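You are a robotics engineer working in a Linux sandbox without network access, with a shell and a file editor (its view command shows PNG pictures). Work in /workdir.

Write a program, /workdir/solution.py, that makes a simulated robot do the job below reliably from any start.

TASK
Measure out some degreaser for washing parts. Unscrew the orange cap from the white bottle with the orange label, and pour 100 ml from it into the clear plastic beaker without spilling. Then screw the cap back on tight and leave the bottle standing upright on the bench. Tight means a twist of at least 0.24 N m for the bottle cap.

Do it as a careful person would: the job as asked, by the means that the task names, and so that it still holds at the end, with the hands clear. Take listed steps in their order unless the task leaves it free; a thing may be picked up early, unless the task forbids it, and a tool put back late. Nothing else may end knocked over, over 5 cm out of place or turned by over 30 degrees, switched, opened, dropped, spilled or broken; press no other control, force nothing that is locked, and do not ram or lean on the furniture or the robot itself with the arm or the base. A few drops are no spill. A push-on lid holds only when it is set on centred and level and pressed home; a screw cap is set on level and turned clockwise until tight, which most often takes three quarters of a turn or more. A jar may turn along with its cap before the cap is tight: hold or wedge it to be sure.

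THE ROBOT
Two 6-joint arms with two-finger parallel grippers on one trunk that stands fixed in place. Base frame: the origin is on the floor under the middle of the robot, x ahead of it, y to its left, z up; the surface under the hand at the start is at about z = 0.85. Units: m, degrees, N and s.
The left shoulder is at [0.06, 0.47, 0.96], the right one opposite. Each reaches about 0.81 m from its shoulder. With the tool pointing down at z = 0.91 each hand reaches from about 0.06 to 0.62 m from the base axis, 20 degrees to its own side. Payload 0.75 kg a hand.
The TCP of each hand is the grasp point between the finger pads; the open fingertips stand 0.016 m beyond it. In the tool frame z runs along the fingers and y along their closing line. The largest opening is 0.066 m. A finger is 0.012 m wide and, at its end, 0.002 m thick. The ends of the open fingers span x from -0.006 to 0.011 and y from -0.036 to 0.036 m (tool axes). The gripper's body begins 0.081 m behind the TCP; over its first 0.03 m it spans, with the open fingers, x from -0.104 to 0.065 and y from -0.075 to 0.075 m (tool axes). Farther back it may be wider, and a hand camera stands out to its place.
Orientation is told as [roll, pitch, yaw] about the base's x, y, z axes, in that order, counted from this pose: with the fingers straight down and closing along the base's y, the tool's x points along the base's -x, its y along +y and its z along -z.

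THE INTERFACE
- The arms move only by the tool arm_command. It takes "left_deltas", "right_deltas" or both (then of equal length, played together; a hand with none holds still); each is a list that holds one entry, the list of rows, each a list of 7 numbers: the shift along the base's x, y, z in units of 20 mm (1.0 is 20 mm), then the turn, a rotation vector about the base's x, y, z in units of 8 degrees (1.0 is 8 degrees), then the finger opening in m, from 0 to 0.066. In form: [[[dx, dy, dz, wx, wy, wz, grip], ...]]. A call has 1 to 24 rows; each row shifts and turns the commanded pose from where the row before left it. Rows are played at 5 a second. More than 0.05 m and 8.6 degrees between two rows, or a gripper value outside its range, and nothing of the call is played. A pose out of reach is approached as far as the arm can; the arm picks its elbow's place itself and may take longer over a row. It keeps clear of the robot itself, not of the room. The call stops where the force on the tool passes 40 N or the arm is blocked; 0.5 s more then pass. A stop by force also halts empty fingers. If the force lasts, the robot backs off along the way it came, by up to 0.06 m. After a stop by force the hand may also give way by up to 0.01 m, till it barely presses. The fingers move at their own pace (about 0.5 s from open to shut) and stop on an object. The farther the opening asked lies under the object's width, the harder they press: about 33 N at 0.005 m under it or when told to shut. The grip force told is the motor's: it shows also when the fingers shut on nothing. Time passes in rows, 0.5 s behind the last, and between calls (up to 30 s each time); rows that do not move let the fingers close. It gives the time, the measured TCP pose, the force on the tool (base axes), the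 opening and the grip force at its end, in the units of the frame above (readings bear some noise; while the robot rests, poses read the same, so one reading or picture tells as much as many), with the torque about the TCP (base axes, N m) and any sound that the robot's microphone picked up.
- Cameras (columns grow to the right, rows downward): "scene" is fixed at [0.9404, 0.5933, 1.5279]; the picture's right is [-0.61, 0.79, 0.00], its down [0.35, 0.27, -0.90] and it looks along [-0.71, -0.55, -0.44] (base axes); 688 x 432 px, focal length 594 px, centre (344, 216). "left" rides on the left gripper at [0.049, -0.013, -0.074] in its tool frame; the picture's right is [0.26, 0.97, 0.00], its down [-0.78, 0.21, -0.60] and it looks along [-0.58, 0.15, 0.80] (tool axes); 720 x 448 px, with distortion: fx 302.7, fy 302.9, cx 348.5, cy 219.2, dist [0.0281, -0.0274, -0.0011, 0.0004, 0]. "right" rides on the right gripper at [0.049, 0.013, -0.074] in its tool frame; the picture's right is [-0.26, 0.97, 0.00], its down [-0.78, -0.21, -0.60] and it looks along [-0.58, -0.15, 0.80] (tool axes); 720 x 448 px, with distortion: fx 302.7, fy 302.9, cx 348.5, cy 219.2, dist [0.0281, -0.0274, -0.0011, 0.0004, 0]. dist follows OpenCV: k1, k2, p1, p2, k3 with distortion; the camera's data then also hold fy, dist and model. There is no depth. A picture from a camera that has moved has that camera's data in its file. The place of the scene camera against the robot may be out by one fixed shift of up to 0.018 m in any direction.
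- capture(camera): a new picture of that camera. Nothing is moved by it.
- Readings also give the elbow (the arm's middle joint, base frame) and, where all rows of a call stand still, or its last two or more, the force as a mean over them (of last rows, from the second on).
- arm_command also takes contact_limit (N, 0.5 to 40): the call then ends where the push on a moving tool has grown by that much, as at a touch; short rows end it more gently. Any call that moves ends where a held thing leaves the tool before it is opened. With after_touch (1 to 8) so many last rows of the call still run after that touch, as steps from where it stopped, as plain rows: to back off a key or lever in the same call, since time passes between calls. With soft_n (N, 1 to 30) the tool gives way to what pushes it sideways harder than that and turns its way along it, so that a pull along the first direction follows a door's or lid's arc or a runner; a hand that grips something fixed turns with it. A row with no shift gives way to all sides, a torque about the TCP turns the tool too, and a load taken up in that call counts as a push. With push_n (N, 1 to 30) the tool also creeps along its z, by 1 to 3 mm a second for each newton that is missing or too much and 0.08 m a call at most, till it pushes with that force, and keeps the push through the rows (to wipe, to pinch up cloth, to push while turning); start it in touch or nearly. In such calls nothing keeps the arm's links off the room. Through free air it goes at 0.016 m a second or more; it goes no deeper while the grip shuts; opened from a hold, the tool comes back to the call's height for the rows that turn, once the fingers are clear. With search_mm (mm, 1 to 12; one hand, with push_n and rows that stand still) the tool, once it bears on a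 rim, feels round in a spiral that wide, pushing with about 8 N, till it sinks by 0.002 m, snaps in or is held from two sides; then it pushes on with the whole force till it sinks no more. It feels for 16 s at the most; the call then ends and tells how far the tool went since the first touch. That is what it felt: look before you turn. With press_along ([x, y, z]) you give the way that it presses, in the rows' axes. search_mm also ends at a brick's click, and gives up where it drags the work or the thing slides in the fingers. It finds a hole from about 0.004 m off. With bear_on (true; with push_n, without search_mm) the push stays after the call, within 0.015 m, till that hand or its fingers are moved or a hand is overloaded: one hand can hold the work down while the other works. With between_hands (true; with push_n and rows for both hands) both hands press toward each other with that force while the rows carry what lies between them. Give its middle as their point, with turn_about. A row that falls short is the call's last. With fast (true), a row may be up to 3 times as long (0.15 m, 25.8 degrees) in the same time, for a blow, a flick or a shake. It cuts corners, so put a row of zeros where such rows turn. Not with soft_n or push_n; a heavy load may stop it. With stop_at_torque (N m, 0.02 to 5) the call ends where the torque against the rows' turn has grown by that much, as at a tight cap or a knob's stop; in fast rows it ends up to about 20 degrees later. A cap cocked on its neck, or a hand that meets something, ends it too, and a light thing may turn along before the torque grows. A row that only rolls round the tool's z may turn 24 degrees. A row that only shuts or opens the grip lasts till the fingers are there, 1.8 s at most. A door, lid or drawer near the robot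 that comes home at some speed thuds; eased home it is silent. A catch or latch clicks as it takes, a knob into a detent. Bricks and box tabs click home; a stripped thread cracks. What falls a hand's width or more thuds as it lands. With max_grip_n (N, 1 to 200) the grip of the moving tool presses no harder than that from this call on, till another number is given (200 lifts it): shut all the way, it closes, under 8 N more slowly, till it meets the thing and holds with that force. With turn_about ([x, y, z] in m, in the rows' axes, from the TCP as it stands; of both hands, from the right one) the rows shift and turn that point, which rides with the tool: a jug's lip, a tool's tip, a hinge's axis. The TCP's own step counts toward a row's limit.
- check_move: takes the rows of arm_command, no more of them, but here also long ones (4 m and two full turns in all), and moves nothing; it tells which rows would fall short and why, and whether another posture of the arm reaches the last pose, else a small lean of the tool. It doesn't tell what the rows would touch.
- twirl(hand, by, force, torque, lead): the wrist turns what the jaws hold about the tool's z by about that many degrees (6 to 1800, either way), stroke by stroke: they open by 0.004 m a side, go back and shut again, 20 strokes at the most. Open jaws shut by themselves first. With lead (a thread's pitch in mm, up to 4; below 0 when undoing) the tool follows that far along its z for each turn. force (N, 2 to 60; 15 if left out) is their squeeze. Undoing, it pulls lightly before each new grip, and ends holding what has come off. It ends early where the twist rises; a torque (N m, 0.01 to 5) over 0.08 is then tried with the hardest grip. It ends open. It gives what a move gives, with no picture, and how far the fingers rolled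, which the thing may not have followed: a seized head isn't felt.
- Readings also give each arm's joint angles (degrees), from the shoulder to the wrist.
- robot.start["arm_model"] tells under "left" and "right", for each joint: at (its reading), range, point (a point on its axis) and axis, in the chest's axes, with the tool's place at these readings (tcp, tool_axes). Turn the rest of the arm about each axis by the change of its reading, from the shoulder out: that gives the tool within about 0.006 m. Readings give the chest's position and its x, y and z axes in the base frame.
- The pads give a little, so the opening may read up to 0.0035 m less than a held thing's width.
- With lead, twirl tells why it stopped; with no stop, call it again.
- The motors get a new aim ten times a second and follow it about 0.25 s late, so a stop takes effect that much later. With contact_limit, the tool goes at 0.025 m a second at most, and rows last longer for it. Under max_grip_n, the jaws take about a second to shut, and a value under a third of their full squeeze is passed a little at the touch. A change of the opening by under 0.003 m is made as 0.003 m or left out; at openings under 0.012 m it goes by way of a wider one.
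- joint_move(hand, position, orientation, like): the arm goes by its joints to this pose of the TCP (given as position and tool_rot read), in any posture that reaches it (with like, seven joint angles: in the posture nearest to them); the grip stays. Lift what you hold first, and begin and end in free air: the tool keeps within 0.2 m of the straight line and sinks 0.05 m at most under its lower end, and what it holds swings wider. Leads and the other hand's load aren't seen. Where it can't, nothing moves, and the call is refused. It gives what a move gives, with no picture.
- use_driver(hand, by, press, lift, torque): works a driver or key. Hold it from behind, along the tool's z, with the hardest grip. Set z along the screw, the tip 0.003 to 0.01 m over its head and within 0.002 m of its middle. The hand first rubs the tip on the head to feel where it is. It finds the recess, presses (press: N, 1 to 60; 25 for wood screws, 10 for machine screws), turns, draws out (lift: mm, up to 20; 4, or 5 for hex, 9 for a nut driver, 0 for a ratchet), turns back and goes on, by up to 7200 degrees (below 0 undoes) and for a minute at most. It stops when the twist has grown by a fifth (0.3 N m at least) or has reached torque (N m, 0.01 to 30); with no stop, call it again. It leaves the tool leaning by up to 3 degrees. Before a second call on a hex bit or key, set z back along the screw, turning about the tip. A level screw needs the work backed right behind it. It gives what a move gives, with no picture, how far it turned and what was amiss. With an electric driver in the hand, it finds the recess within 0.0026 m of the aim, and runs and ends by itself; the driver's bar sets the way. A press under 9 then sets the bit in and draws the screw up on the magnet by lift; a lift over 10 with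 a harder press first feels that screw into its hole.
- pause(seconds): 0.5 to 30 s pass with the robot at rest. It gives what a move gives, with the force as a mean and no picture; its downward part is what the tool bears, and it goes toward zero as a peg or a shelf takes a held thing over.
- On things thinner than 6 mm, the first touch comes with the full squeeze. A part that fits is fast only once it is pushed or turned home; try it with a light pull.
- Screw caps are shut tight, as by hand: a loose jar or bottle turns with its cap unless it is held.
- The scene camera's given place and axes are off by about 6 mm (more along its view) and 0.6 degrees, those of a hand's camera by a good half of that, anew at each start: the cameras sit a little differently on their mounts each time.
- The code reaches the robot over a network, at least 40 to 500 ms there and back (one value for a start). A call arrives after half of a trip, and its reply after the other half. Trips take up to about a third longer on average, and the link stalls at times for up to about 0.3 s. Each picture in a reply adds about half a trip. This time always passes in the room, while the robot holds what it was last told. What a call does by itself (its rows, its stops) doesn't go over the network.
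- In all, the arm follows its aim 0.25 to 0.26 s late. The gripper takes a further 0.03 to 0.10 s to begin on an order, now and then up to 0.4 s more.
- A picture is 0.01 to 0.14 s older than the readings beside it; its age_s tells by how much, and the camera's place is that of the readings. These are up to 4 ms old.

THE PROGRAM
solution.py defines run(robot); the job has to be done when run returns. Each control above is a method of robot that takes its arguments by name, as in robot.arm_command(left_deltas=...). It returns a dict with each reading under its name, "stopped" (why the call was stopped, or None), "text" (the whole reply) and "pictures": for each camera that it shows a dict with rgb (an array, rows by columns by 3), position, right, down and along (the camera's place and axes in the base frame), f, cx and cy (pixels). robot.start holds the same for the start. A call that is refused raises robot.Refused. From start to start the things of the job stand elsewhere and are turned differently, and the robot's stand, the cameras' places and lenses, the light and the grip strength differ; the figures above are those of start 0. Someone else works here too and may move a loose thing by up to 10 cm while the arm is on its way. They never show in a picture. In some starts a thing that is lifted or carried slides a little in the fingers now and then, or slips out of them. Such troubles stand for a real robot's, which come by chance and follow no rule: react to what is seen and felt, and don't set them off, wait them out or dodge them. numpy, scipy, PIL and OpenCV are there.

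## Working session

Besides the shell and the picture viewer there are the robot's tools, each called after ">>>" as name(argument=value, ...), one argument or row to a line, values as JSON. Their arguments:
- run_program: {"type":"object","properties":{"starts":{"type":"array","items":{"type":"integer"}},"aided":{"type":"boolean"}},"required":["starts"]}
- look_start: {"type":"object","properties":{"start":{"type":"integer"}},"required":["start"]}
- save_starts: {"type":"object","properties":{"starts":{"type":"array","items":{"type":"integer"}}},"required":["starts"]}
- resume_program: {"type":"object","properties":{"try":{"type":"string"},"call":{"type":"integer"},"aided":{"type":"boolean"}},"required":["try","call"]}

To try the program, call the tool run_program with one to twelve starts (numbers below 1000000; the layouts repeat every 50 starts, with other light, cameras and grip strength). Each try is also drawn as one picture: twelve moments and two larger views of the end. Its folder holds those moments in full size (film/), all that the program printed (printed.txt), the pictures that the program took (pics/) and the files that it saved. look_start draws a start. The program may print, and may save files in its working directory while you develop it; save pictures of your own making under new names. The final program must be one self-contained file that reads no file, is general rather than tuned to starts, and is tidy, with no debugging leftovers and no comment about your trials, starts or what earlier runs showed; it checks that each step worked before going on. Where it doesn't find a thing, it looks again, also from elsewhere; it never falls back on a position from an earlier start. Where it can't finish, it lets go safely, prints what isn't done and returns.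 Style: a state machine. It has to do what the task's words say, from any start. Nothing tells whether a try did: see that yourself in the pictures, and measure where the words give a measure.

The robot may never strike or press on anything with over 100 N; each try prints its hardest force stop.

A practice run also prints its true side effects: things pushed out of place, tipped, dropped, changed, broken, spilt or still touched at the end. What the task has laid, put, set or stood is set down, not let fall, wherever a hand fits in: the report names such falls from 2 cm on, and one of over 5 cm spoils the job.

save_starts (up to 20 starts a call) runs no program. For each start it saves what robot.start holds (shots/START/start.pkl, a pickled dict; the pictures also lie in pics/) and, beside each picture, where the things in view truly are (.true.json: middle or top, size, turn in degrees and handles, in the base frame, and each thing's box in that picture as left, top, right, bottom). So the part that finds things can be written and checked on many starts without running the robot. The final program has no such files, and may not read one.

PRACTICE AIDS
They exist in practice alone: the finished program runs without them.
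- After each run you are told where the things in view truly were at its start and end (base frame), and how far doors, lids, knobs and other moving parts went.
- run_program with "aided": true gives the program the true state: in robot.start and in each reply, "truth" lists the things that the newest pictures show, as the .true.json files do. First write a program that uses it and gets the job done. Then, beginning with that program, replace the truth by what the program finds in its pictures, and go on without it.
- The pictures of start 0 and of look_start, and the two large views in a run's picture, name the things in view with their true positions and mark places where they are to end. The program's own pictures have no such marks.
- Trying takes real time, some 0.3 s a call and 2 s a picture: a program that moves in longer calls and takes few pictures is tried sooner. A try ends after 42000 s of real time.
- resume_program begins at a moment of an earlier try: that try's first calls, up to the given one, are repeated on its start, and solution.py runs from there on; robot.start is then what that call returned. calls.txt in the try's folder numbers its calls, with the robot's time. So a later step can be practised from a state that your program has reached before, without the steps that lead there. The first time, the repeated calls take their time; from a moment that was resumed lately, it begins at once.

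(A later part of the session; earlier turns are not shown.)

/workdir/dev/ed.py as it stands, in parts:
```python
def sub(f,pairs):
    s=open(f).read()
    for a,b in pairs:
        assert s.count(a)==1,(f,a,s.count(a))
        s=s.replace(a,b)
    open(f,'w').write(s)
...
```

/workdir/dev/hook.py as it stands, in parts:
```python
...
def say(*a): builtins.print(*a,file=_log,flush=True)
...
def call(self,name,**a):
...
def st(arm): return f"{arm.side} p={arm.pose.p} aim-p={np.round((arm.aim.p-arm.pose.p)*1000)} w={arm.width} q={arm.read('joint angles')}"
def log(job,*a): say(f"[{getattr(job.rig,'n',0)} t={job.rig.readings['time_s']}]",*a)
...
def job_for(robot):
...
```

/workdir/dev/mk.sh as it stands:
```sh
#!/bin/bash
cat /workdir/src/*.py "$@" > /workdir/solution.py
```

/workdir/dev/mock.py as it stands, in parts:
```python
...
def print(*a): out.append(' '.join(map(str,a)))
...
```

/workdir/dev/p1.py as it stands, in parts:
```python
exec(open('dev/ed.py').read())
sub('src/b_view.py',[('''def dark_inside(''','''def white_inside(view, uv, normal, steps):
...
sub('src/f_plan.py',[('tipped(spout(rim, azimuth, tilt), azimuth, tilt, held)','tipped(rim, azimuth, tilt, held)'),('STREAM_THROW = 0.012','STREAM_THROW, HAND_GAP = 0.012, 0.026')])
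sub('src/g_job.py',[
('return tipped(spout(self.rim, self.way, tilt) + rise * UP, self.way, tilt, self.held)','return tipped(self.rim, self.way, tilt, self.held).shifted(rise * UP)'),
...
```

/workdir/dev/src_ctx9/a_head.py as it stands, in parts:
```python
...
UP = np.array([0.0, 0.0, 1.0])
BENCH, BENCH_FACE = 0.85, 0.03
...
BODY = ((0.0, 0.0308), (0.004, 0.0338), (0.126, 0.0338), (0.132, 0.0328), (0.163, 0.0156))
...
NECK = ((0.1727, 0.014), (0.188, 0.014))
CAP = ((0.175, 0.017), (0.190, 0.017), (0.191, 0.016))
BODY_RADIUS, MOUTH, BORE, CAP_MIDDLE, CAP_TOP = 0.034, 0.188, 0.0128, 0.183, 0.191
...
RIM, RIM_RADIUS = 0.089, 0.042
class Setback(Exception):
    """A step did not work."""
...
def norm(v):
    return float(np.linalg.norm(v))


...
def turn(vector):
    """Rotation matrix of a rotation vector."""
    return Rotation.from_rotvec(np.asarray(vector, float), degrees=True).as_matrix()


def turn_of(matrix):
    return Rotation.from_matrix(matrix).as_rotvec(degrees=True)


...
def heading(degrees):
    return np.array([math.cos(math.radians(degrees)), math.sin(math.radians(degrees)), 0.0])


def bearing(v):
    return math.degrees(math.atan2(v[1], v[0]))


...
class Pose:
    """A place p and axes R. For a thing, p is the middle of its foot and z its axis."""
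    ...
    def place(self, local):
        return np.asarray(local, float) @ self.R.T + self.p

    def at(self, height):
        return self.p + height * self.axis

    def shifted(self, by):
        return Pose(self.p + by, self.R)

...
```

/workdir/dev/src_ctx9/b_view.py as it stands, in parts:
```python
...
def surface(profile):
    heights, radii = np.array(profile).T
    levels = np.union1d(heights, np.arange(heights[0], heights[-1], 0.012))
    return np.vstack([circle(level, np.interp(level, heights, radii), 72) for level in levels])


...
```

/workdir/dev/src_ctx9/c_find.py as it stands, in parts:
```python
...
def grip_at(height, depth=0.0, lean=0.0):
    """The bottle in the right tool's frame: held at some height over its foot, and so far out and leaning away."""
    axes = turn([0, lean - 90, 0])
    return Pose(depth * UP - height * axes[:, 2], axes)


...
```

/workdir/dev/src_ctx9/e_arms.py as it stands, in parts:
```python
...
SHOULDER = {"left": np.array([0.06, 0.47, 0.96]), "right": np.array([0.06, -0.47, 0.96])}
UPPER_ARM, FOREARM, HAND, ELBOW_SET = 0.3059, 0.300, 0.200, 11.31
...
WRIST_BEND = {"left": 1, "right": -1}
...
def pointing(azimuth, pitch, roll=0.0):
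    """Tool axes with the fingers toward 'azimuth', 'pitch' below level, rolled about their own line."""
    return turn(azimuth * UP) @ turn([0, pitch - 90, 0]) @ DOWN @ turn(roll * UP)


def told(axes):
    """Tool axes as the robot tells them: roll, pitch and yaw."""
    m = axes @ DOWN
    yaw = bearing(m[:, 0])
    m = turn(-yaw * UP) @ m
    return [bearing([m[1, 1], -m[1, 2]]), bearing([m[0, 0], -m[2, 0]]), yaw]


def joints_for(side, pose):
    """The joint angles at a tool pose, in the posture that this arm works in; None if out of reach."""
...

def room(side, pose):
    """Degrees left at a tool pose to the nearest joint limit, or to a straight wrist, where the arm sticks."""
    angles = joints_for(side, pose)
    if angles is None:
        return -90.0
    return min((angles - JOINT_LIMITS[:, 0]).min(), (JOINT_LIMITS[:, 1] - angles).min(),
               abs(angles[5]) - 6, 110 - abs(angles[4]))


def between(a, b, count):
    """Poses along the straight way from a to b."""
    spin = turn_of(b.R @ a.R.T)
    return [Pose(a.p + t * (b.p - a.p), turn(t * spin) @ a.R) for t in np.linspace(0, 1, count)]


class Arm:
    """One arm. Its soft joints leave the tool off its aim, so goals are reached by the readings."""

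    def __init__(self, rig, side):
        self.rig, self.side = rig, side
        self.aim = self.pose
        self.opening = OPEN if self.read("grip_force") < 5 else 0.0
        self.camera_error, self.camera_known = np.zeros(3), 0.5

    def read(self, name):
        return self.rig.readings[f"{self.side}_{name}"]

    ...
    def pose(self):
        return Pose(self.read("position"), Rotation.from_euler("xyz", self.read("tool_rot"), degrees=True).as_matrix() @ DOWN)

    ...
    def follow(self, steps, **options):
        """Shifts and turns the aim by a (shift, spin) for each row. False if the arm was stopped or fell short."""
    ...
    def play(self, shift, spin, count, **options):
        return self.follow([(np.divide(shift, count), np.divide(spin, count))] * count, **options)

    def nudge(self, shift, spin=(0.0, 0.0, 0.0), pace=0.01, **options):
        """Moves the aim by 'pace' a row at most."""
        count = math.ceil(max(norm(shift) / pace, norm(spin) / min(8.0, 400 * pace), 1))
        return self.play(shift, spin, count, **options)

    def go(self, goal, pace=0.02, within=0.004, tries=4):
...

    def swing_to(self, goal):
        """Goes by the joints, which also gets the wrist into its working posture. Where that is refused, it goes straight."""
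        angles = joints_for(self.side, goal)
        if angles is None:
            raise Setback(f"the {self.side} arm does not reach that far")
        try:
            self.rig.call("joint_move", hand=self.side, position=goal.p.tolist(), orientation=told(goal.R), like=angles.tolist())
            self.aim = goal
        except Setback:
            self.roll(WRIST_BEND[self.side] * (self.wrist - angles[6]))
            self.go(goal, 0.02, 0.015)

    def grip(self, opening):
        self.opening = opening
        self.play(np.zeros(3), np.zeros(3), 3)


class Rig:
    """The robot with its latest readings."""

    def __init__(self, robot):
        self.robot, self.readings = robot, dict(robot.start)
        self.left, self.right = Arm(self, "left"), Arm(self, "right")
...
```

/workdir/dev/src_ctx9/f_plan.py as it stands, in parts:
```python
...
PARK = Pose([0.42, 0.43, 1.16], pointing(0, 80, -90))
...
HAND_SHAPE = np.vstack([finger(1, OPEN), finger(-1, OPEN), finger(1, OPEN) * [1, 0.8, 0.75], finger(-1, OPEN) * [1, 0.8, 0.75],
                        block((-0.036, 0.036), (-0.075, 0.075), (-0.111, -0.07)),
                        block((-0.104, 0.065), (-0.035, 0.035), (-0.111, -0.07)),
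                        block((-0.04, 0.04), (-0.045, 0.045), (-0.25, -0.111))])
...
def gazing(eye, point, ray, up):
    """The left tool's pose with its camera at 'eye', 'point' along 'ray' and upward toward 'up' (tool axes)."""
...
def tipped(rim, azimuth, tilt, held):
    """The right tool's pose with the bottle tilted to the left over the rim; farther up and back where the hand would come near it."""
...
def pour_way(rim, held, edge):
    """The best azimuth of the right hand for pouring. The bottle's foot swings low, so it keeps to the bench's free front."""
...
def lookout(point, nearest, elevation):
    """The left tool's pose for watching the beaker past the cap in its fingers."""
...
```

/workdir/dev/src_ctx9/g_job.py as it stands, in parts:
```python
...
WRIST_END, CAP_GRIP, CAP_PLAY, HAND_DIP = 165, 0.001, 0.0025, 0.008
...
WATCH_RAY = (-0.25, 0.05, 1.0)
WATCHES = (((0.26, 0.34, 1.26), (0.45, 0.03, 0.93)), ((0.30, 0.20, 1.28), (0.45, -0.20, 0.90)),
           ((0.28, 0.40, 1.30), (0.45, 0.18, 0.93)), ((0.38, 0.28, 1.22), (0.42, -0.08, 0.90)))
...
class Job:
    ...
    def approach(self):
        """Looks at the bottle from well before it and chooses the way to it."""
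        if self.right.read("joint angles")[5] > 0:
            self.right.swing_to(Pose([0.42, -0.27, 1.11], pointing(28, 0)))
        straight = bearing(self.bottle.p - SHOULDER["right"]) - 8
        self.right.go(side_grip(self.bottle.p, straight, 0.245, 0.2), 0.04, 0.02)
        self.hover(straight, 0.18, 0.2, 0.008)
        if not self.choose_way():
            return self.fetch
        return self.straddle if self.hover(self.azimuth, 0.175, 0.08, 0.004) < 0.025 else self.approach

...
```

```bash
cd /workdir && grep -l "joint_move" runs/0[4-5]*/log.txt | wc -l; grep -H "!!" runs/04[3-9]*/log.txt runs/05*/log.txt | grep -v 054_start30 | grep -v "stop_at_torque\|torque against\|twist" | cut -c1-230 | head -40
```

```text
10
runs/043_start10/log.txt:  [235] !! arm_command ['stopped in row 23 (left hand): the torque grew by the amount asked; the commanded pose is now the measured one']
runs/043_start11/log.txt:  [239] !! arm_command ['stopped in row 22 (left hand): the torque grew by the amount asked; the commanded pose is now the measured one']
runs/043_start12/log.txt:  [281] !! arm_command ['stopped in row 22 (left hand): the torque grew by the amount asked; the commanded pose is now the measured one']
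runs/043_start16/log.txt:  [247] !! arm_command ['stopped in row 6 (left hand): the torque grew by the amount asked; the commanded pose is now the measured one']
runs/043_start17/log.txt:  [230] !! arm_command ['stopped in row 24 (left hand): the torque grew by the amount asked; the commanded pose is now the measured one']
runs/043_start18/log.txt:  [232] !! arm_command ['stopped in row 23 (left hand): the torque grew by the amount asked; the commanded pose is now the measured one']
runs/043_start19/log.txt:  [264] !! arm_command ['stopped in row 23 (left hand): the torque grew by the amount asked; the commanded pose is now the measured one']
runs/043_start2/log.txt:  [258] !! arm_command ['stopped in row 18 (left hand): the torque grew by the amount asked; the commanded pose is now the measured one']
runs/043_start20/log.txt:  [313] !! arm_command ['stopped in row 3 (left hand): the torque grew by the amount asked; the commanded pose is now the measured one']
runs/043_start21/log.txt:  !! refused joint_move was refused: it found no way there; nothing moved
runs/043_start21/log.txt:  [295] !! arm_command ['stopped in row 6 (left hand): the torque grew by the amount asked; the commanded pose is now the measured one']
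runs/043_start3/log.txt:  !! refused joint_move was refused: it found no way there; nothing moved
runs/043_start3/log.txt:  [223] !! arm_command ['stopped in row 22 (left hand): the torque grew by the amount asked; the commanded pose is now the measured one']
runs/043_start9/log.txt:  !! refused joint_move was refused: it found no way there; nothing moved
runs/043_start9/log.txt:  [247] !! arm_command ['stopped in row 6 (left hand): the torque grew by the amount asked; the commanded pose is now the measured one']
runs/044_start0/log.txt:  [205] !! arm_command ['stops so far: 1, the hardest at 50 N', 'stopped in row 1 (left hand): the force on the tool passed its limit at 50 N (the readings are from after the stop); the commanded pose is no
runs/044_start1/log.txt:  [278] !! arm_command ['stopped in row 22 (left hand): the torque grew by the amount asked; the commanded pose is now the measured one']
runs/044_start14/log.txt:  [304] !! arm_command ['stopped in row 6 (left hand): the torque grew by the amount asked; the commanded pose is now the measured one']
runs/044_start23/log.txt:  [203] !! arm_command ['stopped in row 24 (left hand): the torque grew by the amount asked; the commanded pose is now the measured one']
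runs/044_start24/log.txt:  [289] !! arm_command ['stopped in row 6 (left hand): the torque grew by the amount asked; the commanded pose is now the measured one']
runs/044_start25/log.txt:  [309] !! arm_command ['stopped in row 24 (left hand): the torque grew by the amount asked; the commanded pose is now the measured one']
runs/044_start26/log.txt:  !! refused joint_move was refused: it found no way there; nothing moved
runs/044_start26/log.txt:  !! refused joint_move was refused: it found no way there; nothing moved
runs/044_start26/log.txt:  [285] !! arm_command ['stopped in row 23 (left hand): the torque grew by the amount asked; the commanded pose is now the measured one']
runs/044_start27/log.txt:  [358] !! arm_command ['stopped in row 14 (left hand): the torque grew by the amount asked; the commanded pose is now the measured one']
runs/044_start6/log.txt:  [123] !! arm_command ['stops so far: 1, the hardest at 40 N', 'stopped in row 2 (right hand): the force on the tool passed its limit at 40 N (the readings are from after the stop); the commanded pose is n
runs/044_start6/log.txt:  [241] !! arm_command ['stops so far: 1, the hardest at 40 N', 'stopped in row 23 (left hand): the torque grew by the amount asked; the commanded pose is now the measured one']
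runs/049_start2/log.txt:  [210] !! joint_move ['stopped (left hand): the held thing left the tool; the commanded pose is now the measured one']
runs/049_start27/log.txt:  [255] !! arm_command ['stopped in row 10 (left hand): the torque grew by the amount asked; the commanded pose is now the measured one']
runs/049_start28/log.txt:  [306] !! arm_command ['stopped in row 24 (left hand): the torque grew by the amount asked; the commanded pose is now the measured one']
runs/049_start54/log.txt:  [40] !! arm_command ["right hand out of reach, approached as far as the arm can: row 1 (row 1: the arm can't take that pose from this posture; short by 0.0 m and 4.0 degrees)"]
runs/049_start54/log.txt:  [293] !! arm_command ['stopped in row 21 (left hand): the torque grew by the amount asked; the commanded pose is now the measured one']
runs/049_start57/log.txt:  [231] !! arm_command ['stopped in row 23 (left hand): the torque grew by the amount asked; the commanded pose is now the measured one']
runs/049_start58/log.txt:  [226] !! arm_command ['stopped in row 24 (left hand): the torque grew by the amount asked; the commanded pose is now the measured one']
runs/049_start6/log.txt:  [252] !! arm_command ['stopped in row 23 (left hand): the torque grew by the amount asked; the commanded pose is now the measured one']
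runs/049_start63/log.txt:  [237] !! arm_command ['stopped in row 22 (left hand): the torque grew by the amount asked; the commanded pose is now the measured one']
runs/049_start65/log.txt:  [279] !! arm_command ['stopped in row 8 (left hand): the torque grew by the amount asked; the commanded pose is now the measured one']
runs/049_start72/log.txt:  [242] !! arm_command ['stopped in row 23 (left hand): the torque grew by the amount asked; the commanded pose is now the measured one']
runs/050_start2/log.txt:  [46] !! arm_command ["right hand out of reach, approached as far as the arm can: row 1 (row 1: the arm can't take that pose from this posture; short by 0.0 m and 4.0 degrees)"]
runs/053_start13/log.txt:  [241] !! arm_command ['stopped in row 23 (left hand): the torque grew by the amount asked; the commanded pose is now the measured one']
```

```bash
cd /workdir && cat > dev/e17.py <<'EOF'
def run(robot):
    j=job_for(robot); L=j.left
    g=lookout(np.array([0.4689,-0.228,BENCH+.075]),.37,36)
    def jm(p):
        r=j.rig.call('joint_move',hand='left',position=p.p.tolist(),orientation=told(p.R),like=joints_for('left',p).tolist()); L.aim=p
        log(j,'jm',r['stopped'],st(L),joints_for('left',p)); say(r['text'])
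    jm(PARK); jm(g)
EOF
dev/mk.sh dev/hook.py dev/e17.py
```

```text
(no output)
```

>>> run_program(
  starts=[30,2],
  aided=true,
)

```text
start 30: the program ran to its end; ended at 5 s after 2 calls; force stops 0; side effects: none; picture: runs/055_start30/film.png
truly, at the start (base frame, m): degreaser bottle middle [0.497, -0.025, 0.944], turned -78.0 degrees; wash beaker middle [0.476, -0.226, 0.895], turned -4.0 degrees; bottle cap middle [0.497, -0.025, 1.033], turned -78.0 degrees; yellow harness brake connector middle [0.599, 0.139, 0.865], turned -60.0 degrees; blue-ringed harness throttle connector middle [0.609, 0.153, 0.868], turned -80.0 degrees; green harness display connector middle [0.62, 0.151, 0.876], turned -59.0 degrees; yellow-ringed harness brake connector middle [0.607, 0.178, 0.864], turned -121.0 degrees; wiring harness middle [0.595, 0.189, 0.857], turned 163.0 degrees
truly, at the end (base frame, m): degreaser bottle middle [0.497, -0.025, 0.944], turned -78.0 degrees; wash beaker middle [0.476, -0.226, 0.895], turned -4.0 degrees; bottle cap middle [0.497, -0.025, 1.033], turned -78.0 degrees; yellow harness brake connector middle [0.599, 0.139, 0.865], turned -60.0 degrees; blue-ringed harness throttle connector middle [0.609, 0.153, 0.868], turned -80.0 degrees; green harness display connector middle [0.62, 0.151, 0.876], turned -59.0 degrees; yellow-ringed harness brake connector middle [0.607, 0.178, 0.864], turned -121.0 degrees; right brake handle middle [0.663, 0.056, 0.862], turned to -0.0 degrees (shut 0.0, open 22.0); wiring harness middle [0.595, 0.189, 0.857], turned 163.0 degrees; left brake handle middle [0.683, -0.062, 0.862], turned to -0.0 degrees (shut 0.0, open 22.0); harness cable middle [0.64, 0.169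, 0.859]; harness branch middle [0.629, 0.199, 0.869]; harness branch middle [0.632, 0.194, 0.865]; brake lever lead middle [0.699, 0.008, 0.855]; left brake lever middle [0.702, 0.002, 0.865], turned -90.0 degrees; harness branch middle [0.633, 0.197, 0.858]
truly, parts that move: right brake handle turns from 0 (shut) to 22 (open) degrees: -0 at the start, -0 to -0 on the way, -0 at the end; left brake handle turns from 0 (shut) to 22 (open) degrees: -0 at the start, -0 to -0 on the way, -0 at the end

start 2: the program crashed; ended at 2 s after 2 calls; force stops 0; side effects: none; picture: runs/055_start2/film.png
truly, at the start (base frame, m): degreaser bottle middle [0.408, 0.056, 0.944], turned -26.0 degrees; wash beaker middle [0.473, -0.075, 0.895], turned -170.0 degrees; bottle cap middle [0.408, 0.056, 1.033], turned -26.0 degrees; yellow harness brake connector middle [0.599, 0.189, 0.865], turned -60.0 degrees; blue-ringed harness throttle connector middle [0.609, 0.203, 0.868], turned -80.0 degrees; green harness display connector middle [0.62, 0.201, 0.876], turned -59.0 degrees; yellow-ringed harness brake connector middle [0.607, 0.228, 0.864], turned -121.0 degrees; wiring harness middle [0.595, 0.239, 0.857], turned 163.0 degrees; harness branch middle [0.629, 0.249, 0.869]; harness branch middle [0.632, 0.244, 0.865]; harness branch middle [0.633, 0.247, 0.858]; harness cable middle [0.64, 0.218, 0.859]
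truly, at the end (base frame, m): degreaser bottle middle [0.408, 0.056, 0.944], turned -26.0 degrees; wash beaker middle [0.473, -0.075, 0.895], turned -170.0 degrees; bottle cap middle [0.408, 0.056, 1.033], turned -26.0 degrees; wiring harness middle [0.595, 0.239, 0.857], turned 163.0 degrees; harness branch middle [0.629, 0.249, 0.869]; yellow-ringed harness brake connector middle [0.607, 0.228, 0.864], turned -121.0 degrees; harness branch middle [0.632, 0.244, 0.865]; harness branch middle [0.633, 0.247, 0.858]; blue-ringed harness throttle connector middle [0.609, 0.203, 0.868], turned -80.0 degrees; green harness display connector middle [0.62, 0.201, 0.876], turned -59.0 degrees; yellow harness brake connector middle [0.599, 0.189, 0.865], turned -60.0 degrees; harness cable middle [0.64, 0.218, 0.859]; chainring middle [0.747, 0.39, 0.86], turned 95.0 degrees
Traceback (most recent call last):
  File "solution.py", line 1936, in run
    jm(PARK); jm(g)
              ~~^^^
  File "solution.py", line 1934, in jm
    r=j.rig.call('joint_move',hand='left',position=p.p.tolist(),orientation=told(p.R),like=joints_for('left',p).tolist()); L.aim=p
  File "solution.py", line 1837, in call
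    try: r=_call(self,name,**a)
           ~~~~~^^^^^^^^^^^^^^^
  File "solution.py", line 869, in call
    raise Setback(f"{name} was refused: {refusal}") from None
<run_path>.Setback: joint_move was refused: it found no way there; nothing moved
```

```bash
cd /workdir && cat runs/055_start30/log.txt | cut -c1-330; cat runs/055_start2/log.txt | cut -c1-300 | head -5; for f in runs/053_*/log.txt runs/054_*/log.txt; do echo $f $(grep -c refused $f) $(grep -B3 refused $f | grep '^==' | awk '{print $4}' | tr '\n' ' '); done
```

```text
[1 t=2.0] jm None left p=[0.4253 0.4281 1.1489] aim-p=[-5.  2. 11.] w=0.0659 q=[7.3, -1.3, 0.0, 74.7, -1.3, 98.6, 96.5] [ 7.0107 -3.257   0.     74.981  -1.2275 98.3473 96.727 ]
time_s: 2.0
left_position: [0.4253, 0.4281, 1.1489]
left_tool_rot: [-8.0, -0.3, 89.6]
left_ft_force: [14.6, -2.3, 10.3]
left_ft_torque: [0.05, 0.34, -0.03]
left_gripper_width: 0.0659
left_grip_force: 0.0
left_joint angles: [7.3, -1.3, 0.0, 74.7, -1.3, 98.6, 96.5]
left_elbow: [0.112, 0.463, 1.2611]
right_position: [0.2595, -0.1284, 1.1468]
right_tool_rot: [-0.4, 0.2, 0.0]
right_ft_force: [1.8, 0.5, 1.1]
right_ft_torque: [0.01, 0.09, 0.05]
right_gripper_width: 0.0659
right_grip_force: 0.1
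right_joint angles: [59.7, 11.0, 0.0, 58.8, 0.0, 110.7, 59.6]
right_elbow: [0.1181, -0.3702, 1.2431]
chest position: [-0.0, 0.0001, 0.9601]
chest axes: [[1.0, 0.0001, 0.0], [-0.0001, 1.0, 0.0], [0.0, 0.0, 1.0]]
[2 t=5.2] jm None left p=[ 0.318  -0.0357  1.0758] aim-p=[-1. -2.  9.] w=0.0659 q=[68.3, 20.0, 0.0, 67.1, -17.6, 60.4, -73.4] [ 68.4696  19.6775   0.      66.3896 -17.7675  60.2656 -73.6172]
time_s: 5.2
left_position: [0.318, -0.0357, 1.0758]
left_tool_rot: [35.8, 8.1, -143.3]
left_ft_force: [-4.7, 14.2, -2.8]
left_ft_torque: [0.3, 0.25, 0.11]
left_gripper_width: 0.0659
left_grip_force: 0.0
left_joint angles: [68.3, 20.0, 0.0, 67.1, -17.6, 60.4, -73.4]
left_elbow: [0.1189, 0.323, 1.2211]
right_position: [0.2594, -0.1284, 1.1468]
right_tool_rot: [-0.4, 0.2, 0.1]
right_ft_force: [0.3, 1.0, 1.6]
right_ft_torque: [0.01, 0.1, 0.04]
right_gripper_width: 0.0659
right_grip_force: 0.0
right_joint angles: [59.7, 11.0, 0.0, 58.9, 0.0, 110.7, 59.6]
right_elbow: [0.1181, -0.3702, 1.2431]
chest position: [-0.0, 0.0001, 0.9601]
chest axes: [[1.0, 0.0, 0.0], [0.0, 1.0, 0.0], [0.0, 0.0, 1.0]]
[1 t=1.8] jm None left p=[0.425  0.4269 1.1493] aim-p=[-5.  3. 11.] w=0.066 q=[7.4, -1.3, 0.0, 74.7, -1.1, 98.7, 96.4] [ 7.0107 -3.257   0.     74.981  -1.2275 98.3473 96.727 ]
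time_s: 1.8
left_position: [0.425, 0.4269, 1.1493]
left_tool_rot: [-8.0, -0.2, 89.4]
left_ft_force: [16.5, -2.6, 11.7]
runs/053_start13/log.txt 0
runs/053_start16/log.txt 0
runs/053_start2/log.txt 0
runs/053_start22/log.txt 0
runs/053_start24/log.txt 0
runs/053_start26/log.txt 0
runs/053_start28/log.txt 0
runs/053_start5/log.txt 0
runs/053_start54/log.txt 0
runs/053_start55/log.txt 0
runs/053_start8/log.txt 0
runs/053_start9/log.txt 1 take_aim
runs/054_start30/log.txt 4 bring carry take_aim take_stock put_back bring offer
runs/054_start31/log.txt 0
runs/054_start32/log.txt 1 take_aim
runs/054_start33/log.txt 0
runs/054_start34/log.txt 0
runs/054_start35/log.txt 0
runs/054_start36/log.txt 0
runs/054_start37/log.txt 0
runs/054_start38/log.txt 1 take_aim
runs/054_start39/log.txt 0
```

View /workdir/runs/055_start30/film.png

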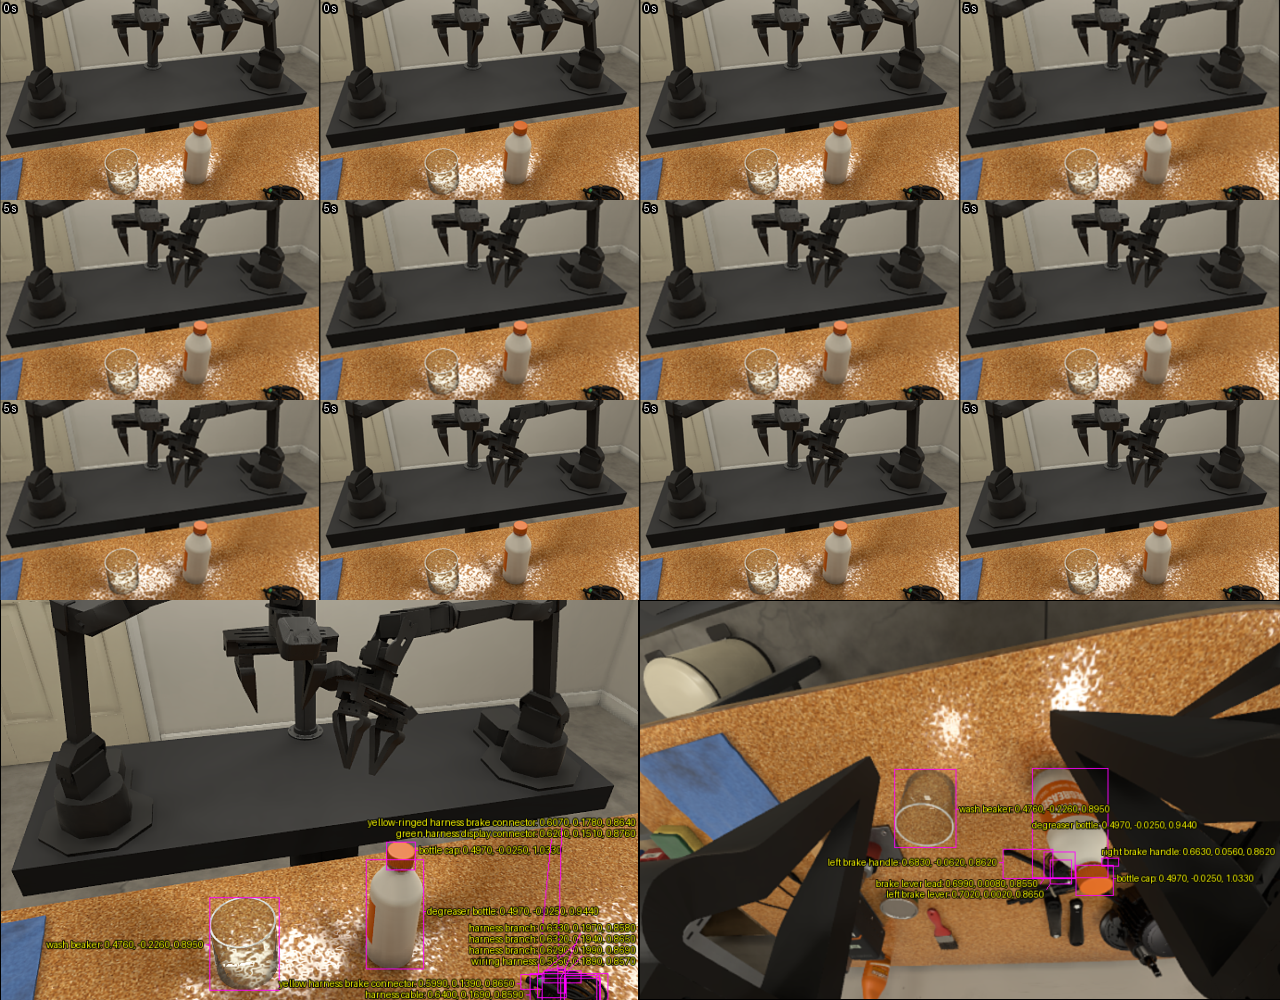

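```bash
cd /workdir && cat > /tmp/p.py <<'EOF'
exec(open('dev/ed.py').read())
sub('src/e_arms.py',[
("def room(side, pose):",'''def pose_at(side, angles):
    """The tool's pose at some joint angles."""
    swivel, twist, roll = -WRIST_BEND[side] * angles[[0, 4, 6]]
    upper_arm = turn(swivel * UP) @ turn([0, angles[1] + ELBOW_SET, 0])
    forearm = upper_arm @ turn([0, angles[3] - ELBOW_SET, 0])
    hand = forearm @ turn(twist * UP) @ turn([0, angles[5], 0]) @ turn(roll * UP)
    return Pose(SHOULDER[side] + (UPPER_ARM * upper_arm + FOREARM * forearm + HAND * hand) @ UP, hand)


def room(side, pose):'''),
("class Arm:",'''def strides(shift, spin, pace):
    """A move as rows of (shift, spin) that go 'pace' at most."""
    count = math.ceil(max(norm(shift) / pace, norm(spin) / min(8.0, 400 * pace), 1))
    return [(np.divide(shift, count), np.divide(spin, count))] * count


class Arm:'''),
('''        count = math.ceil(max(norm(shift) / pace, norm(spin) / min(8.0, 400 * pace), 1))
        return self.play(shift, spin, count, **options)
''','''        return self.follow(strides(shift, spin, pace))
'''),
("pace=0.01, **options):","pace=0.01):"),
])
between('src/e_arms.py','    def swing_to(self, goal):','    def grip(self, opening):','''    def swing_to(self, goal):
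        """Goes with all joints turning evenly, so that the wrist unwinds and none meets its end. Friction may read as a push."""
        end = joints_for(self.side, goal)
        if end is None:
            raise Setback(f"the {self.side} arm does not reach that far")
        for pace in (0.03, 0.012):
            start = np.array(self.read("joint angles"))
            legs = np.linspace(start, end, math.ceil(abs(end - start).max() / 20) + 2)
            poses = [self.aim] + [pose_at(self.side, angles) for angles in legs[1:]]
            if self.follow([row for a, b in zip(poses, poses[1:]) for row in strides(b.p - a.p, turn_of(b.R @ a.R.T), pace)]):
                return
        raise Setback(f"the {self.side} arm was stopped on its way")

    def flip_to(self, goal):
        """Gets the wrist into its working posture on the way to a pose."""
        reply = self.rig.call("joint_move", hand=self.side, position=goal.p.tolist(), orientation=told(goal.R),
                              like=joints_for(self.side, goal).tolist())
        self.aim = self.pose if reply["stopped"] else goal
        if reply["stopped"]:
            raise Setback(f"the {self.side} arm was stopped on its way")

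''')
sub('src/g_job.py',[("self.right.swing_to(Pose([0.42, -0.27, 1.11]","self.right.flip_to(Pose([0.42, -0.27, 1.11]")])
EOF
python /tmp/p.py; grep -n "swing_to\|nudge(" src/*.py | cut -c1-170
cat > dev/t36.py <<'EOF'
import glob
exec(''.join(open(f).read() for f in sorted(glob.glob('/workdir/src/*.py'))))
np.set_printoptions(precision=3,suppress=True,linewidth=200)
for side in('left','right'):
    for p in (PARK,Pose([.42,-.27,1.11],pointing(28,0)),Pose([.4,.1,1.05],pointing(-40,60,30))):
        q=joints_for(side,p)
        if q is not None: r=pose_at(side,q); assert norm(r.p-p.p)<1e-6 and norm(turn_of(r.R@p.R.T))<1e-4,(side,r.p,p.p)
def path(a,b): 
    qa=a if isinstance(a,np.ndarray) else joints_for('left',a)
    return [pose_at('left',q) for q in np.linspace(qa,joints_for('left',b),25)]
def dist(ps,pts): return min(np.linalg.norm(p.place(HAND_SHAPE)[:,None]-pts[None],axis=2).min() for p in ps)
def low(ps): return min(p.place(HAND_SHAPE)[:,2].min() for p in ps)
W=[gazing(np.array(e),p,WATCH_RAY,(-1,0,0)) for e,p in WATCHES]
for i,w in enumerate(W): print('watch',i,w.p,joints_for('left',w),room('left',w),[round(low(path(v,w)),3) for v in W])
B=np.vstack([surface(BODY)[::7],surface(CAP)[::7]])
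for run in sorted(glob.glob('runs/05[34]_*')):
    S={}
    for f in sorted(glob.glob(run+'/state_*'),key=lambda s:int(s.split('_')[-1][:-4])):
        s=eval(open(f).read()); S.setdefault(s['tag'],s)
    def q(t): return np.array(S[t]['readings']['left_joint angles'])
    def rt(t):
        s=S[t]; p=pose_at('right',np.array(s['readings']['right_joint angles'])); return np.vstack([p.place(HAND_SHAPE),(p@s['job']['held']).place(B)])
    o=[]
    ps=path(q('survey'),W[0]); o.append(f"w0 low={low(ps):.2f}")
    j=S['centre']['job']; place=np.r_[(j['bottle'].p+j['to_room'])[:2],BENCH]; az=bearing(place-SHOULDER['left'])
    ps=path(q('centre'),Pose(place+(CAP_TOP+.075)*UP-.02*heading(az),pointing(az,82))); o.append(f"centre {dist(ps,rt('centre')):.3f}/{dist(ps[-1:],rt('centre')):.3f}")
    ps=path(q('carry'),PARK); o.append(f"park {dist(ps,rt('carry')):.3f}/{dist(ps[:1],rt('carry')):.3f}")
    j=S['take_aim']['job']; g=lookout(np.r_[(j['beaker_at']+j['to_room'])[:2],BENCH+.075],.37,36)
    ps=path(q('take_aim'),g); o.append(f"look {dist(ps,rt('take_aim')):.3f}/{dist(ps[-1:],rt('take_aim')):.3f} low={low(ps):.3f} elbow={joints_for('left',g)[3]:.0f}")
    ps=path(q('put_back'),PARK); o.append(f"back low={low(ps):.3f}/{low(ps[:1]):.3f} elbow={q('put_back')[3]:.0f}")
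    j=S['offer']['job']; m=Pose(j['bottle'].p+j['to_left']); az=bearing(m.p-SHOULDER['left']); g=Pose(m.at(CAP_TOP+.075)-.015*heading(az),pointing(az,82,-WRIST_END+15))
    ps=path(q('offer'),g); o.append(f"offer {dist(ps,rt('offer')):.3f}/{dist(ps[-1:],rt('offer')):.3f} elbow={joints_for('left',g)[3]:.0f}")
    print(run[5:],*o,sep=' | ')
EOF
python dev/t36.py
```

```text
src/e_arms.py:132:    def nudge(self, shift, spin=(0.0, 0.0, 0.0), pace=0.01):
src/e_arms.py:143:            if not self.nudge(aim - self.aim.p, spin, pace):
src/e_arms.py:151:            if lead > 0.075 or not self.nudge(np.clip(goal - self.pose.p[2], 0.006, 0.02) * UP, pace=0.005):
src/e_arms.py:164:        self.nudge((self.pose.p[2] + lead - self.aim.p[2]) * UP, pace=0.006)
src/e_arms.py:170:            self.nudge(-0.006 * UP, 0.6 * turn_of(axes @ self.pose.R.T), 0.003)
src/e_arms.py:202:    def swing_to(self, goal):
src/g_job.py:81:            self.left.swing_to(goal)
src/g_job.py:89:            left.swing_to(PARK)
src/g_job.py:177:        left.swing_to(before_cap(seen, axes))
src/g_job.py:220:            right.nudge(miss * heading(bearing(right.pose.axis)), pace=0.004)
src/g_job.py:278:                if not arm.nudge(0.012 * UP, pace=0.006):
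src/g_job.py:286:            arm.nudge(ways[0], pace=0.004)
src/g_job.py:353:        self.left.swing_to(Pose(place + (CAP_TOP + 0.075) * UP - 0.02 * heading(azimuth), pointing(azimuth, 82)))
src/g_job.py:398:            left.nudge(-0.008 * start.axis, pace=0.004)
src/g_job.py:448:        self.left.swing_to(PARK)
src/g_job.py:483:        self.left.swing_to(lookout(self.beaker.at(0.075), 0.37, 36))
src/g_job.py:527:        if not self.right.nudge(miss * (norm(miss) > 0.005), spin, 0.01):
src/g_job.py:631:        left.swing_to(Pose(self.mouth.at(CAP_TOP + 0.075) - 0.015 * heading(azimuth) + aside, pointing(azimuth, 82, -WRIST_END + 15)))
src/g_job.py:646:        left.nudge((0.007 - self.cap_gap()) * UP, pace=0.003)
src/g_job.py:649:        left.nudge(goal.p - left.pose.p, turn_of(goal.R @ left.pose.R.T), 0.003)
src/g_job.py:728:        self.left.swing_to(PARK)
src/g_job.py:762:        left.swing_to(Pose(rest + 0.2 * UP, pointing(azimuth, 88)))
watch 0 [0.311 0.275 1.225] [ 25.322 -20.404   0.     84.945  20.224  87.837 -29.795] 38.16313691063846 [np.float64(1.207), np.float64(1.207), np.float64(1.207), np.float64(1.168)]
watch 1 [0.337 0.126 1.246] [ 43.517   4.886   0.     53.568  16.93   91.058 -21.852] 31.567527958336314 [np.float64(1.207), np.float64(1.228), np.float64(1.228), np.float64(1.168)]
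watch 2 [0.332 0.347 1.25 ] [ 13.336 -13.007   0.     68.863  17.23  106.994 -31.983] 19.005515737833775 [np.float64(1.207), np.float64(1.228), np.float64(1.231), np.float64(1.168)]
watch 3 [0.398 0.199 1.186] [ 25.099   5.186   0.     65.888  30.608  91.601 -53.804] 34.398831540839524 [np.float64(1.168), np.float64(1.168), np.float64(1.168), np.float64(1.168)]
053_start13 | w0 low=1.13 | centre 0.055/0.055 | park 0.060/0.060 | look 0.091/0.091 low=1.050 elbow=91 | back low=0.951/0.951 elbow=87 | offer 0.054/0.054 elbow=61
053_start16 | w0 low=1.13 | centre 0.061/0.061 | park 0.055/0.055 | look 0.171/0.171 low=1.050 elbow=100 | back low=0.927/0.927 elbow=106 | offer 0.058/0.058 elbow=63
053_start2 | w0 low=1.13 | centre 0.056/0.056 | park 0.059/0.059 | look 0.066/0.066 low=1.050 elbow=100 | back low=0.925/0.925 elbow=103 | offer 0.053/0.053 elbow=64
053_start22 | w0 low=1.12 | centre 0.061/0.061 | park 0.064/0.064 | look 0.113/0.113 low=1.050 elbow=69 | back low=0.922/0.922 elbow=68 | offer 0.065/0.065 elbow=56
053_start24 | w0 low=1.13 | centre 0.058/0.058 | park 0.050/0.050 | look 0.172/0.172 low=1.050 elbow=109 | back low=0.933/0.933 elbow=115 | offer 0.054/0.054 elbow=60
053_start26 | w0 low=1.13 | centre 0.055/0.055 | park 0.058/0.058 | look 0.023/0.023 low=1.050 elbow=65 | back low=0.935/0.935 elbow=56 | offer 0.055/0.055 elbow=64
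053_start28 | w0 low=1.12 | centre 0.052/0.052 | park 0.041/0.041 | look 0.105/0.105 low=1.050 elbow=79 | back low=0.934/0.934 elbow=75 | offer 0.047/0.047 elbow=63
053_start5 | w0 low=1.13 | centre 0.060/0.060 | park 0.053/0.053 | look 0.171/0.171 low=1.050 elbow=123 | back low=0.935/0.935 elbow=130 | offer 0.059/0.059 elbow=74
053_start54 | w0 low=1.13 | centre 0.059/0.059 | park 0.067/0.067 | look 0.167/0.167 low=1.050 elbow=104 | back low=0.923/0.923 elbow=106 | offer 0.057/0.057 elbow=71
053_start55 | w0 low=1.13 | centre 0.053/0.053 | park 0.049/0.049 | look 0.163/0.163 low=1.050 elbow=122 | back low=0.931/0.931 elbow=131 | offer 0.058/0.058 elbow=76
053_start8 | w0 low=1.14 | centre 0.055/0.055 | park 0.061/0.061 | look 0.092/0.092 low=1.050 elbow=76 | back low=0.933/0.933 elbow=74 | offer 0.051/0.051 elbow=63
053_start9 | w0 low=1.13 | centre 0.057/0.057 | park 0.052/0.052 | look 0.060/0.060 low=1.050 elbow=60 | back low=0.933/0.933 elbow=52 | offer 0.062/0.062 elbow=57
054_start30 | w0 low=1.13 | centre 0.068/0.068 | park 0.043/0.043 | look 0.103/0.103 low=1.050 elbow=66 | back low=1.087/1.087 elbow=27 | offer 0.064/0.064 elbow=51
054_start31 | w0 low=1.13 | centre 0.059/0.059 | park 0.066/0.066 | look 0.097/0.097 low=1.050 elbow=93 | back low=0.956/0.956 elbow=89 | offer 0.060/0.061 elbow=67
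054_start32 | w0 low=1.13 | centre 0.067/0.067 | park 0.061/0.061 | look 0.111/0.111 low=1.050 elbow=61 | back low=0.930/0.930 elbow=49 | offer 0.066/0.066 elbow=61
054_start33 | w0 low=1.13 | centre 0.083/0.083 | park 0.053/0.053 | look 0.158/0.158 low=1.050 elbow=96 | back low=0.942/0.942 elbow=92 | offer 0.066/0.066 elbow=57
054_start34 | w0 low=1.13 | centre 0.065/0.065 | park 0.046/0.046 | look 0.076/0.080 low=1.050 elbow=92 | back low=0.919/0.919 elbow=96 | offer 0.057/0.057 elbow=60
054_start35 | w0 low=1.13 | centre 0.066/0.066 | park 0.060/0.060 | look 0.171/0.171 low=1.050 elbow=102 | back low=0.934/0.934 elbow=104 | offer 0.068/0.068 elbow=57
054_start36 | w0 low=1.13 | centre 0.068/0.068 | park 0.050/0.050 | look 0.194/0.194 low=1.050 elbow=96 | back low=0.925/0.925 elbow=102 | offer 0.069/0.069 elbow=63
054_start37 | w0 low=1.13 | centre 0.059/0.059 | park 0.059/0.059 | look 0.152/0.152 low=1.050 elbow=117 | back low=0.950/0.950 elbow=120 | offer 0.058/0.058 elbow=75
054_start38 | w0 low=1.15 | centre 0.052/0.052 | park 0.064/0.064 | look 0.207/0.207 low=1.120 elbow=55 | back low=1.000/1.000 elbow=54 | offer 0.063/0.063 elbow=62
054_start39 | w0 low=1.13 | centre 0.056/0.056 | park 0.048/0.048 | look 0.165/0.165 low=1.050 elbow=111 | back low=0.930/0.930 elbow=121 | offer 0.058/0.058 elbow=73
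```

```bash
cd /workdir && cat > dev/t37.py <<'EOF'
import glob
exec(''.join(open(f).read() for f in sorted(glob.glob('/workdir/src/*.py'))))
np.set_printoptions(precision=3,suppress=True,linewidth=200)
B=np.vstack([surface(BODY)[::9],surface(NECK)[::9]])
def d(a,b):
    m=np.linalg.norm(a[:,None]-b[None],axis=2); i,k=np.unravel_index(m.argmin(),m.shape); return m.min(),i,k
held=grip_at(.09)
for edge,xs in((.23,(.31,.38,.45,.50)),(.28,(.36,.45,.55)),(.33,(.42,.52,.59))):
  for x in xs:
    row=[]
    for y in (-.30,-.22,-.16,-.10,-.04,.03):
        rim=np.array([x,y,BENCH+RIM]); way=pour_way(rim,held,edge); foot=rim-RIM*UP
        R=[tipped(rim,way,t,held).shifted(r*UP) for t,r in((0,.035),(20,.025),(40,.025),(58,.02),(75,0),(95,0))]
        def pts(rs): return np.vstack([np.vstack([r.place(HAND_SHAPE),(r@held).place(B)]) for r in rs])
        far=lookout(foot+.075*UP,.37,36); near=lookout(foot+.035*UP,.27,33)
        a=d(far.place(HAND_SHAPE),pts(R[:4]))[0]; b=d(near.place(HAND_SHAPE),pts(R[3:]))[0]; c=d(near.place(HAND_SHAPE),pts(R[:3]))[0]
        row.append(f'{a*1e3:4.0f}/{b*1e3:3.0f}/{c*1e3:3.0f} e{joints_for("left",far)[3]:.0f},{joints_for("left",near)[3]:.0f}')
    print(edge,x,*row,sep=' | ')
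s=eval(open(sorted(glob.glob('runs/053_start26/state_*'),key=lambda s:int(s.split('_')[-1][:-4]))[9]).read()); j=s['job']; print(s['tag'])
p=pose_at('right',np.array(s['readings']['right_joint angles'])); g=lookout(np.r_[(j['beaker_at']+j['to_room'])[:2],BENCH+.075],.37,36)
m,i,k=d(g.place(HAND_SHAPE),p.place(HAND_SHAPE)); print(m,HAND_SHAPE[i],HAND_SHAPE[k],p.p,p.axis,g.p,g.axis,j['way'])
EOF
python dev/t37.py
```

```text
0.23 | 0.31 |  176/136/111 e68,65 |  176/137/111 e89,89 |  176/137/111 e101,104 |  175/135/112 e111,112 |  176/138/106 e114,127 |  168/139/100 e127,138
0.23 | 0.38 |   52/ 75/ 30 e57,55 |  132/104/ 52 e84,78 |  130/100/ 48 e97,94 |  126/ 94/ 42 e108,107 |  122/ 89/ 37 e116,118 |  130/ 82/ 32 e123,129
0.23 | 0.45 |  123/108/ 58 e55,50 |   66/ 65/ 11 e72,67 |   57/ 61/  4 e86,84 |   45/ 56/  4 e97,98 |   38/ 49/  3 e107,109 |   33/ 37/  3 e116,121
0.23 | 0.5 |  178/136/ 87 e57,51 |   51/ 59/  5 e63,57 |   48/ 58/  3 e79,76 |   39/ 49/  3 e91,90 |   35/ 40/  3 e101,102 |   30/ 27/  3 e110,114
0.28 | 0.36 |  162/136/ 82 e65,53 |  154/129/ 75 e86,81 |  145/122/ 70 e99,96 |  164/125/ 72 e107,109 |  166/127/ 74 e116,120 |  160/134/ 80 e124,134
0.28 | 0.45 |  138/124/ 71 e55,50 |  101/ 85/ 34 e72,67 |   96/ 81/ 32 e86,84 |   91/ 74/ 29 e97,98 |   79/ 70/ 24 e107,109 |   64/ 64/  9 e116,121
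0.28 | 0.55 |  219/167/118 e52,53 |   85/ 81/ 31 e57,52 |   39/ 49/  3 e70,65 |   36/ 43/  4 e83,81 |   31/ 34/  4 e94,94 |   30/ 27/  3 e104,106
0.33 | 0.42 |  124/118/ 65 e55,50 |  116/100/ 48 e76,72 |  122/108/ 55 e90,89 |  126/112/ 59 e101,102 |  138/114/ 62 e113,113 |  136/111/ 58 e121,125
0.33 | 0.52 |  199/153/103 e55,52 |   73/ 67/ 18 e59,51 |   61/ 63/  6 e76,72 |   54/ 60/  4 e88,87 |   45/ 56/  4 e98,99 |   37/ 45/  4 e108,111Traceback (most recent call last):
  File "/workdir/dev/t37.py", line 17, in <module>
    row.append(f'{a*1e3:4.0f}/{b*1e3:3.0f}/{c*1e3:3.0f} e{joints_for("left",far)[3]:.0f},{joints_for("left",near)[3]:.0f}')
                                                          ~~~~~~~~~~~~~~~~~~~~~~^^^
TypeError: 'NoneType' object is not subscriptable
```

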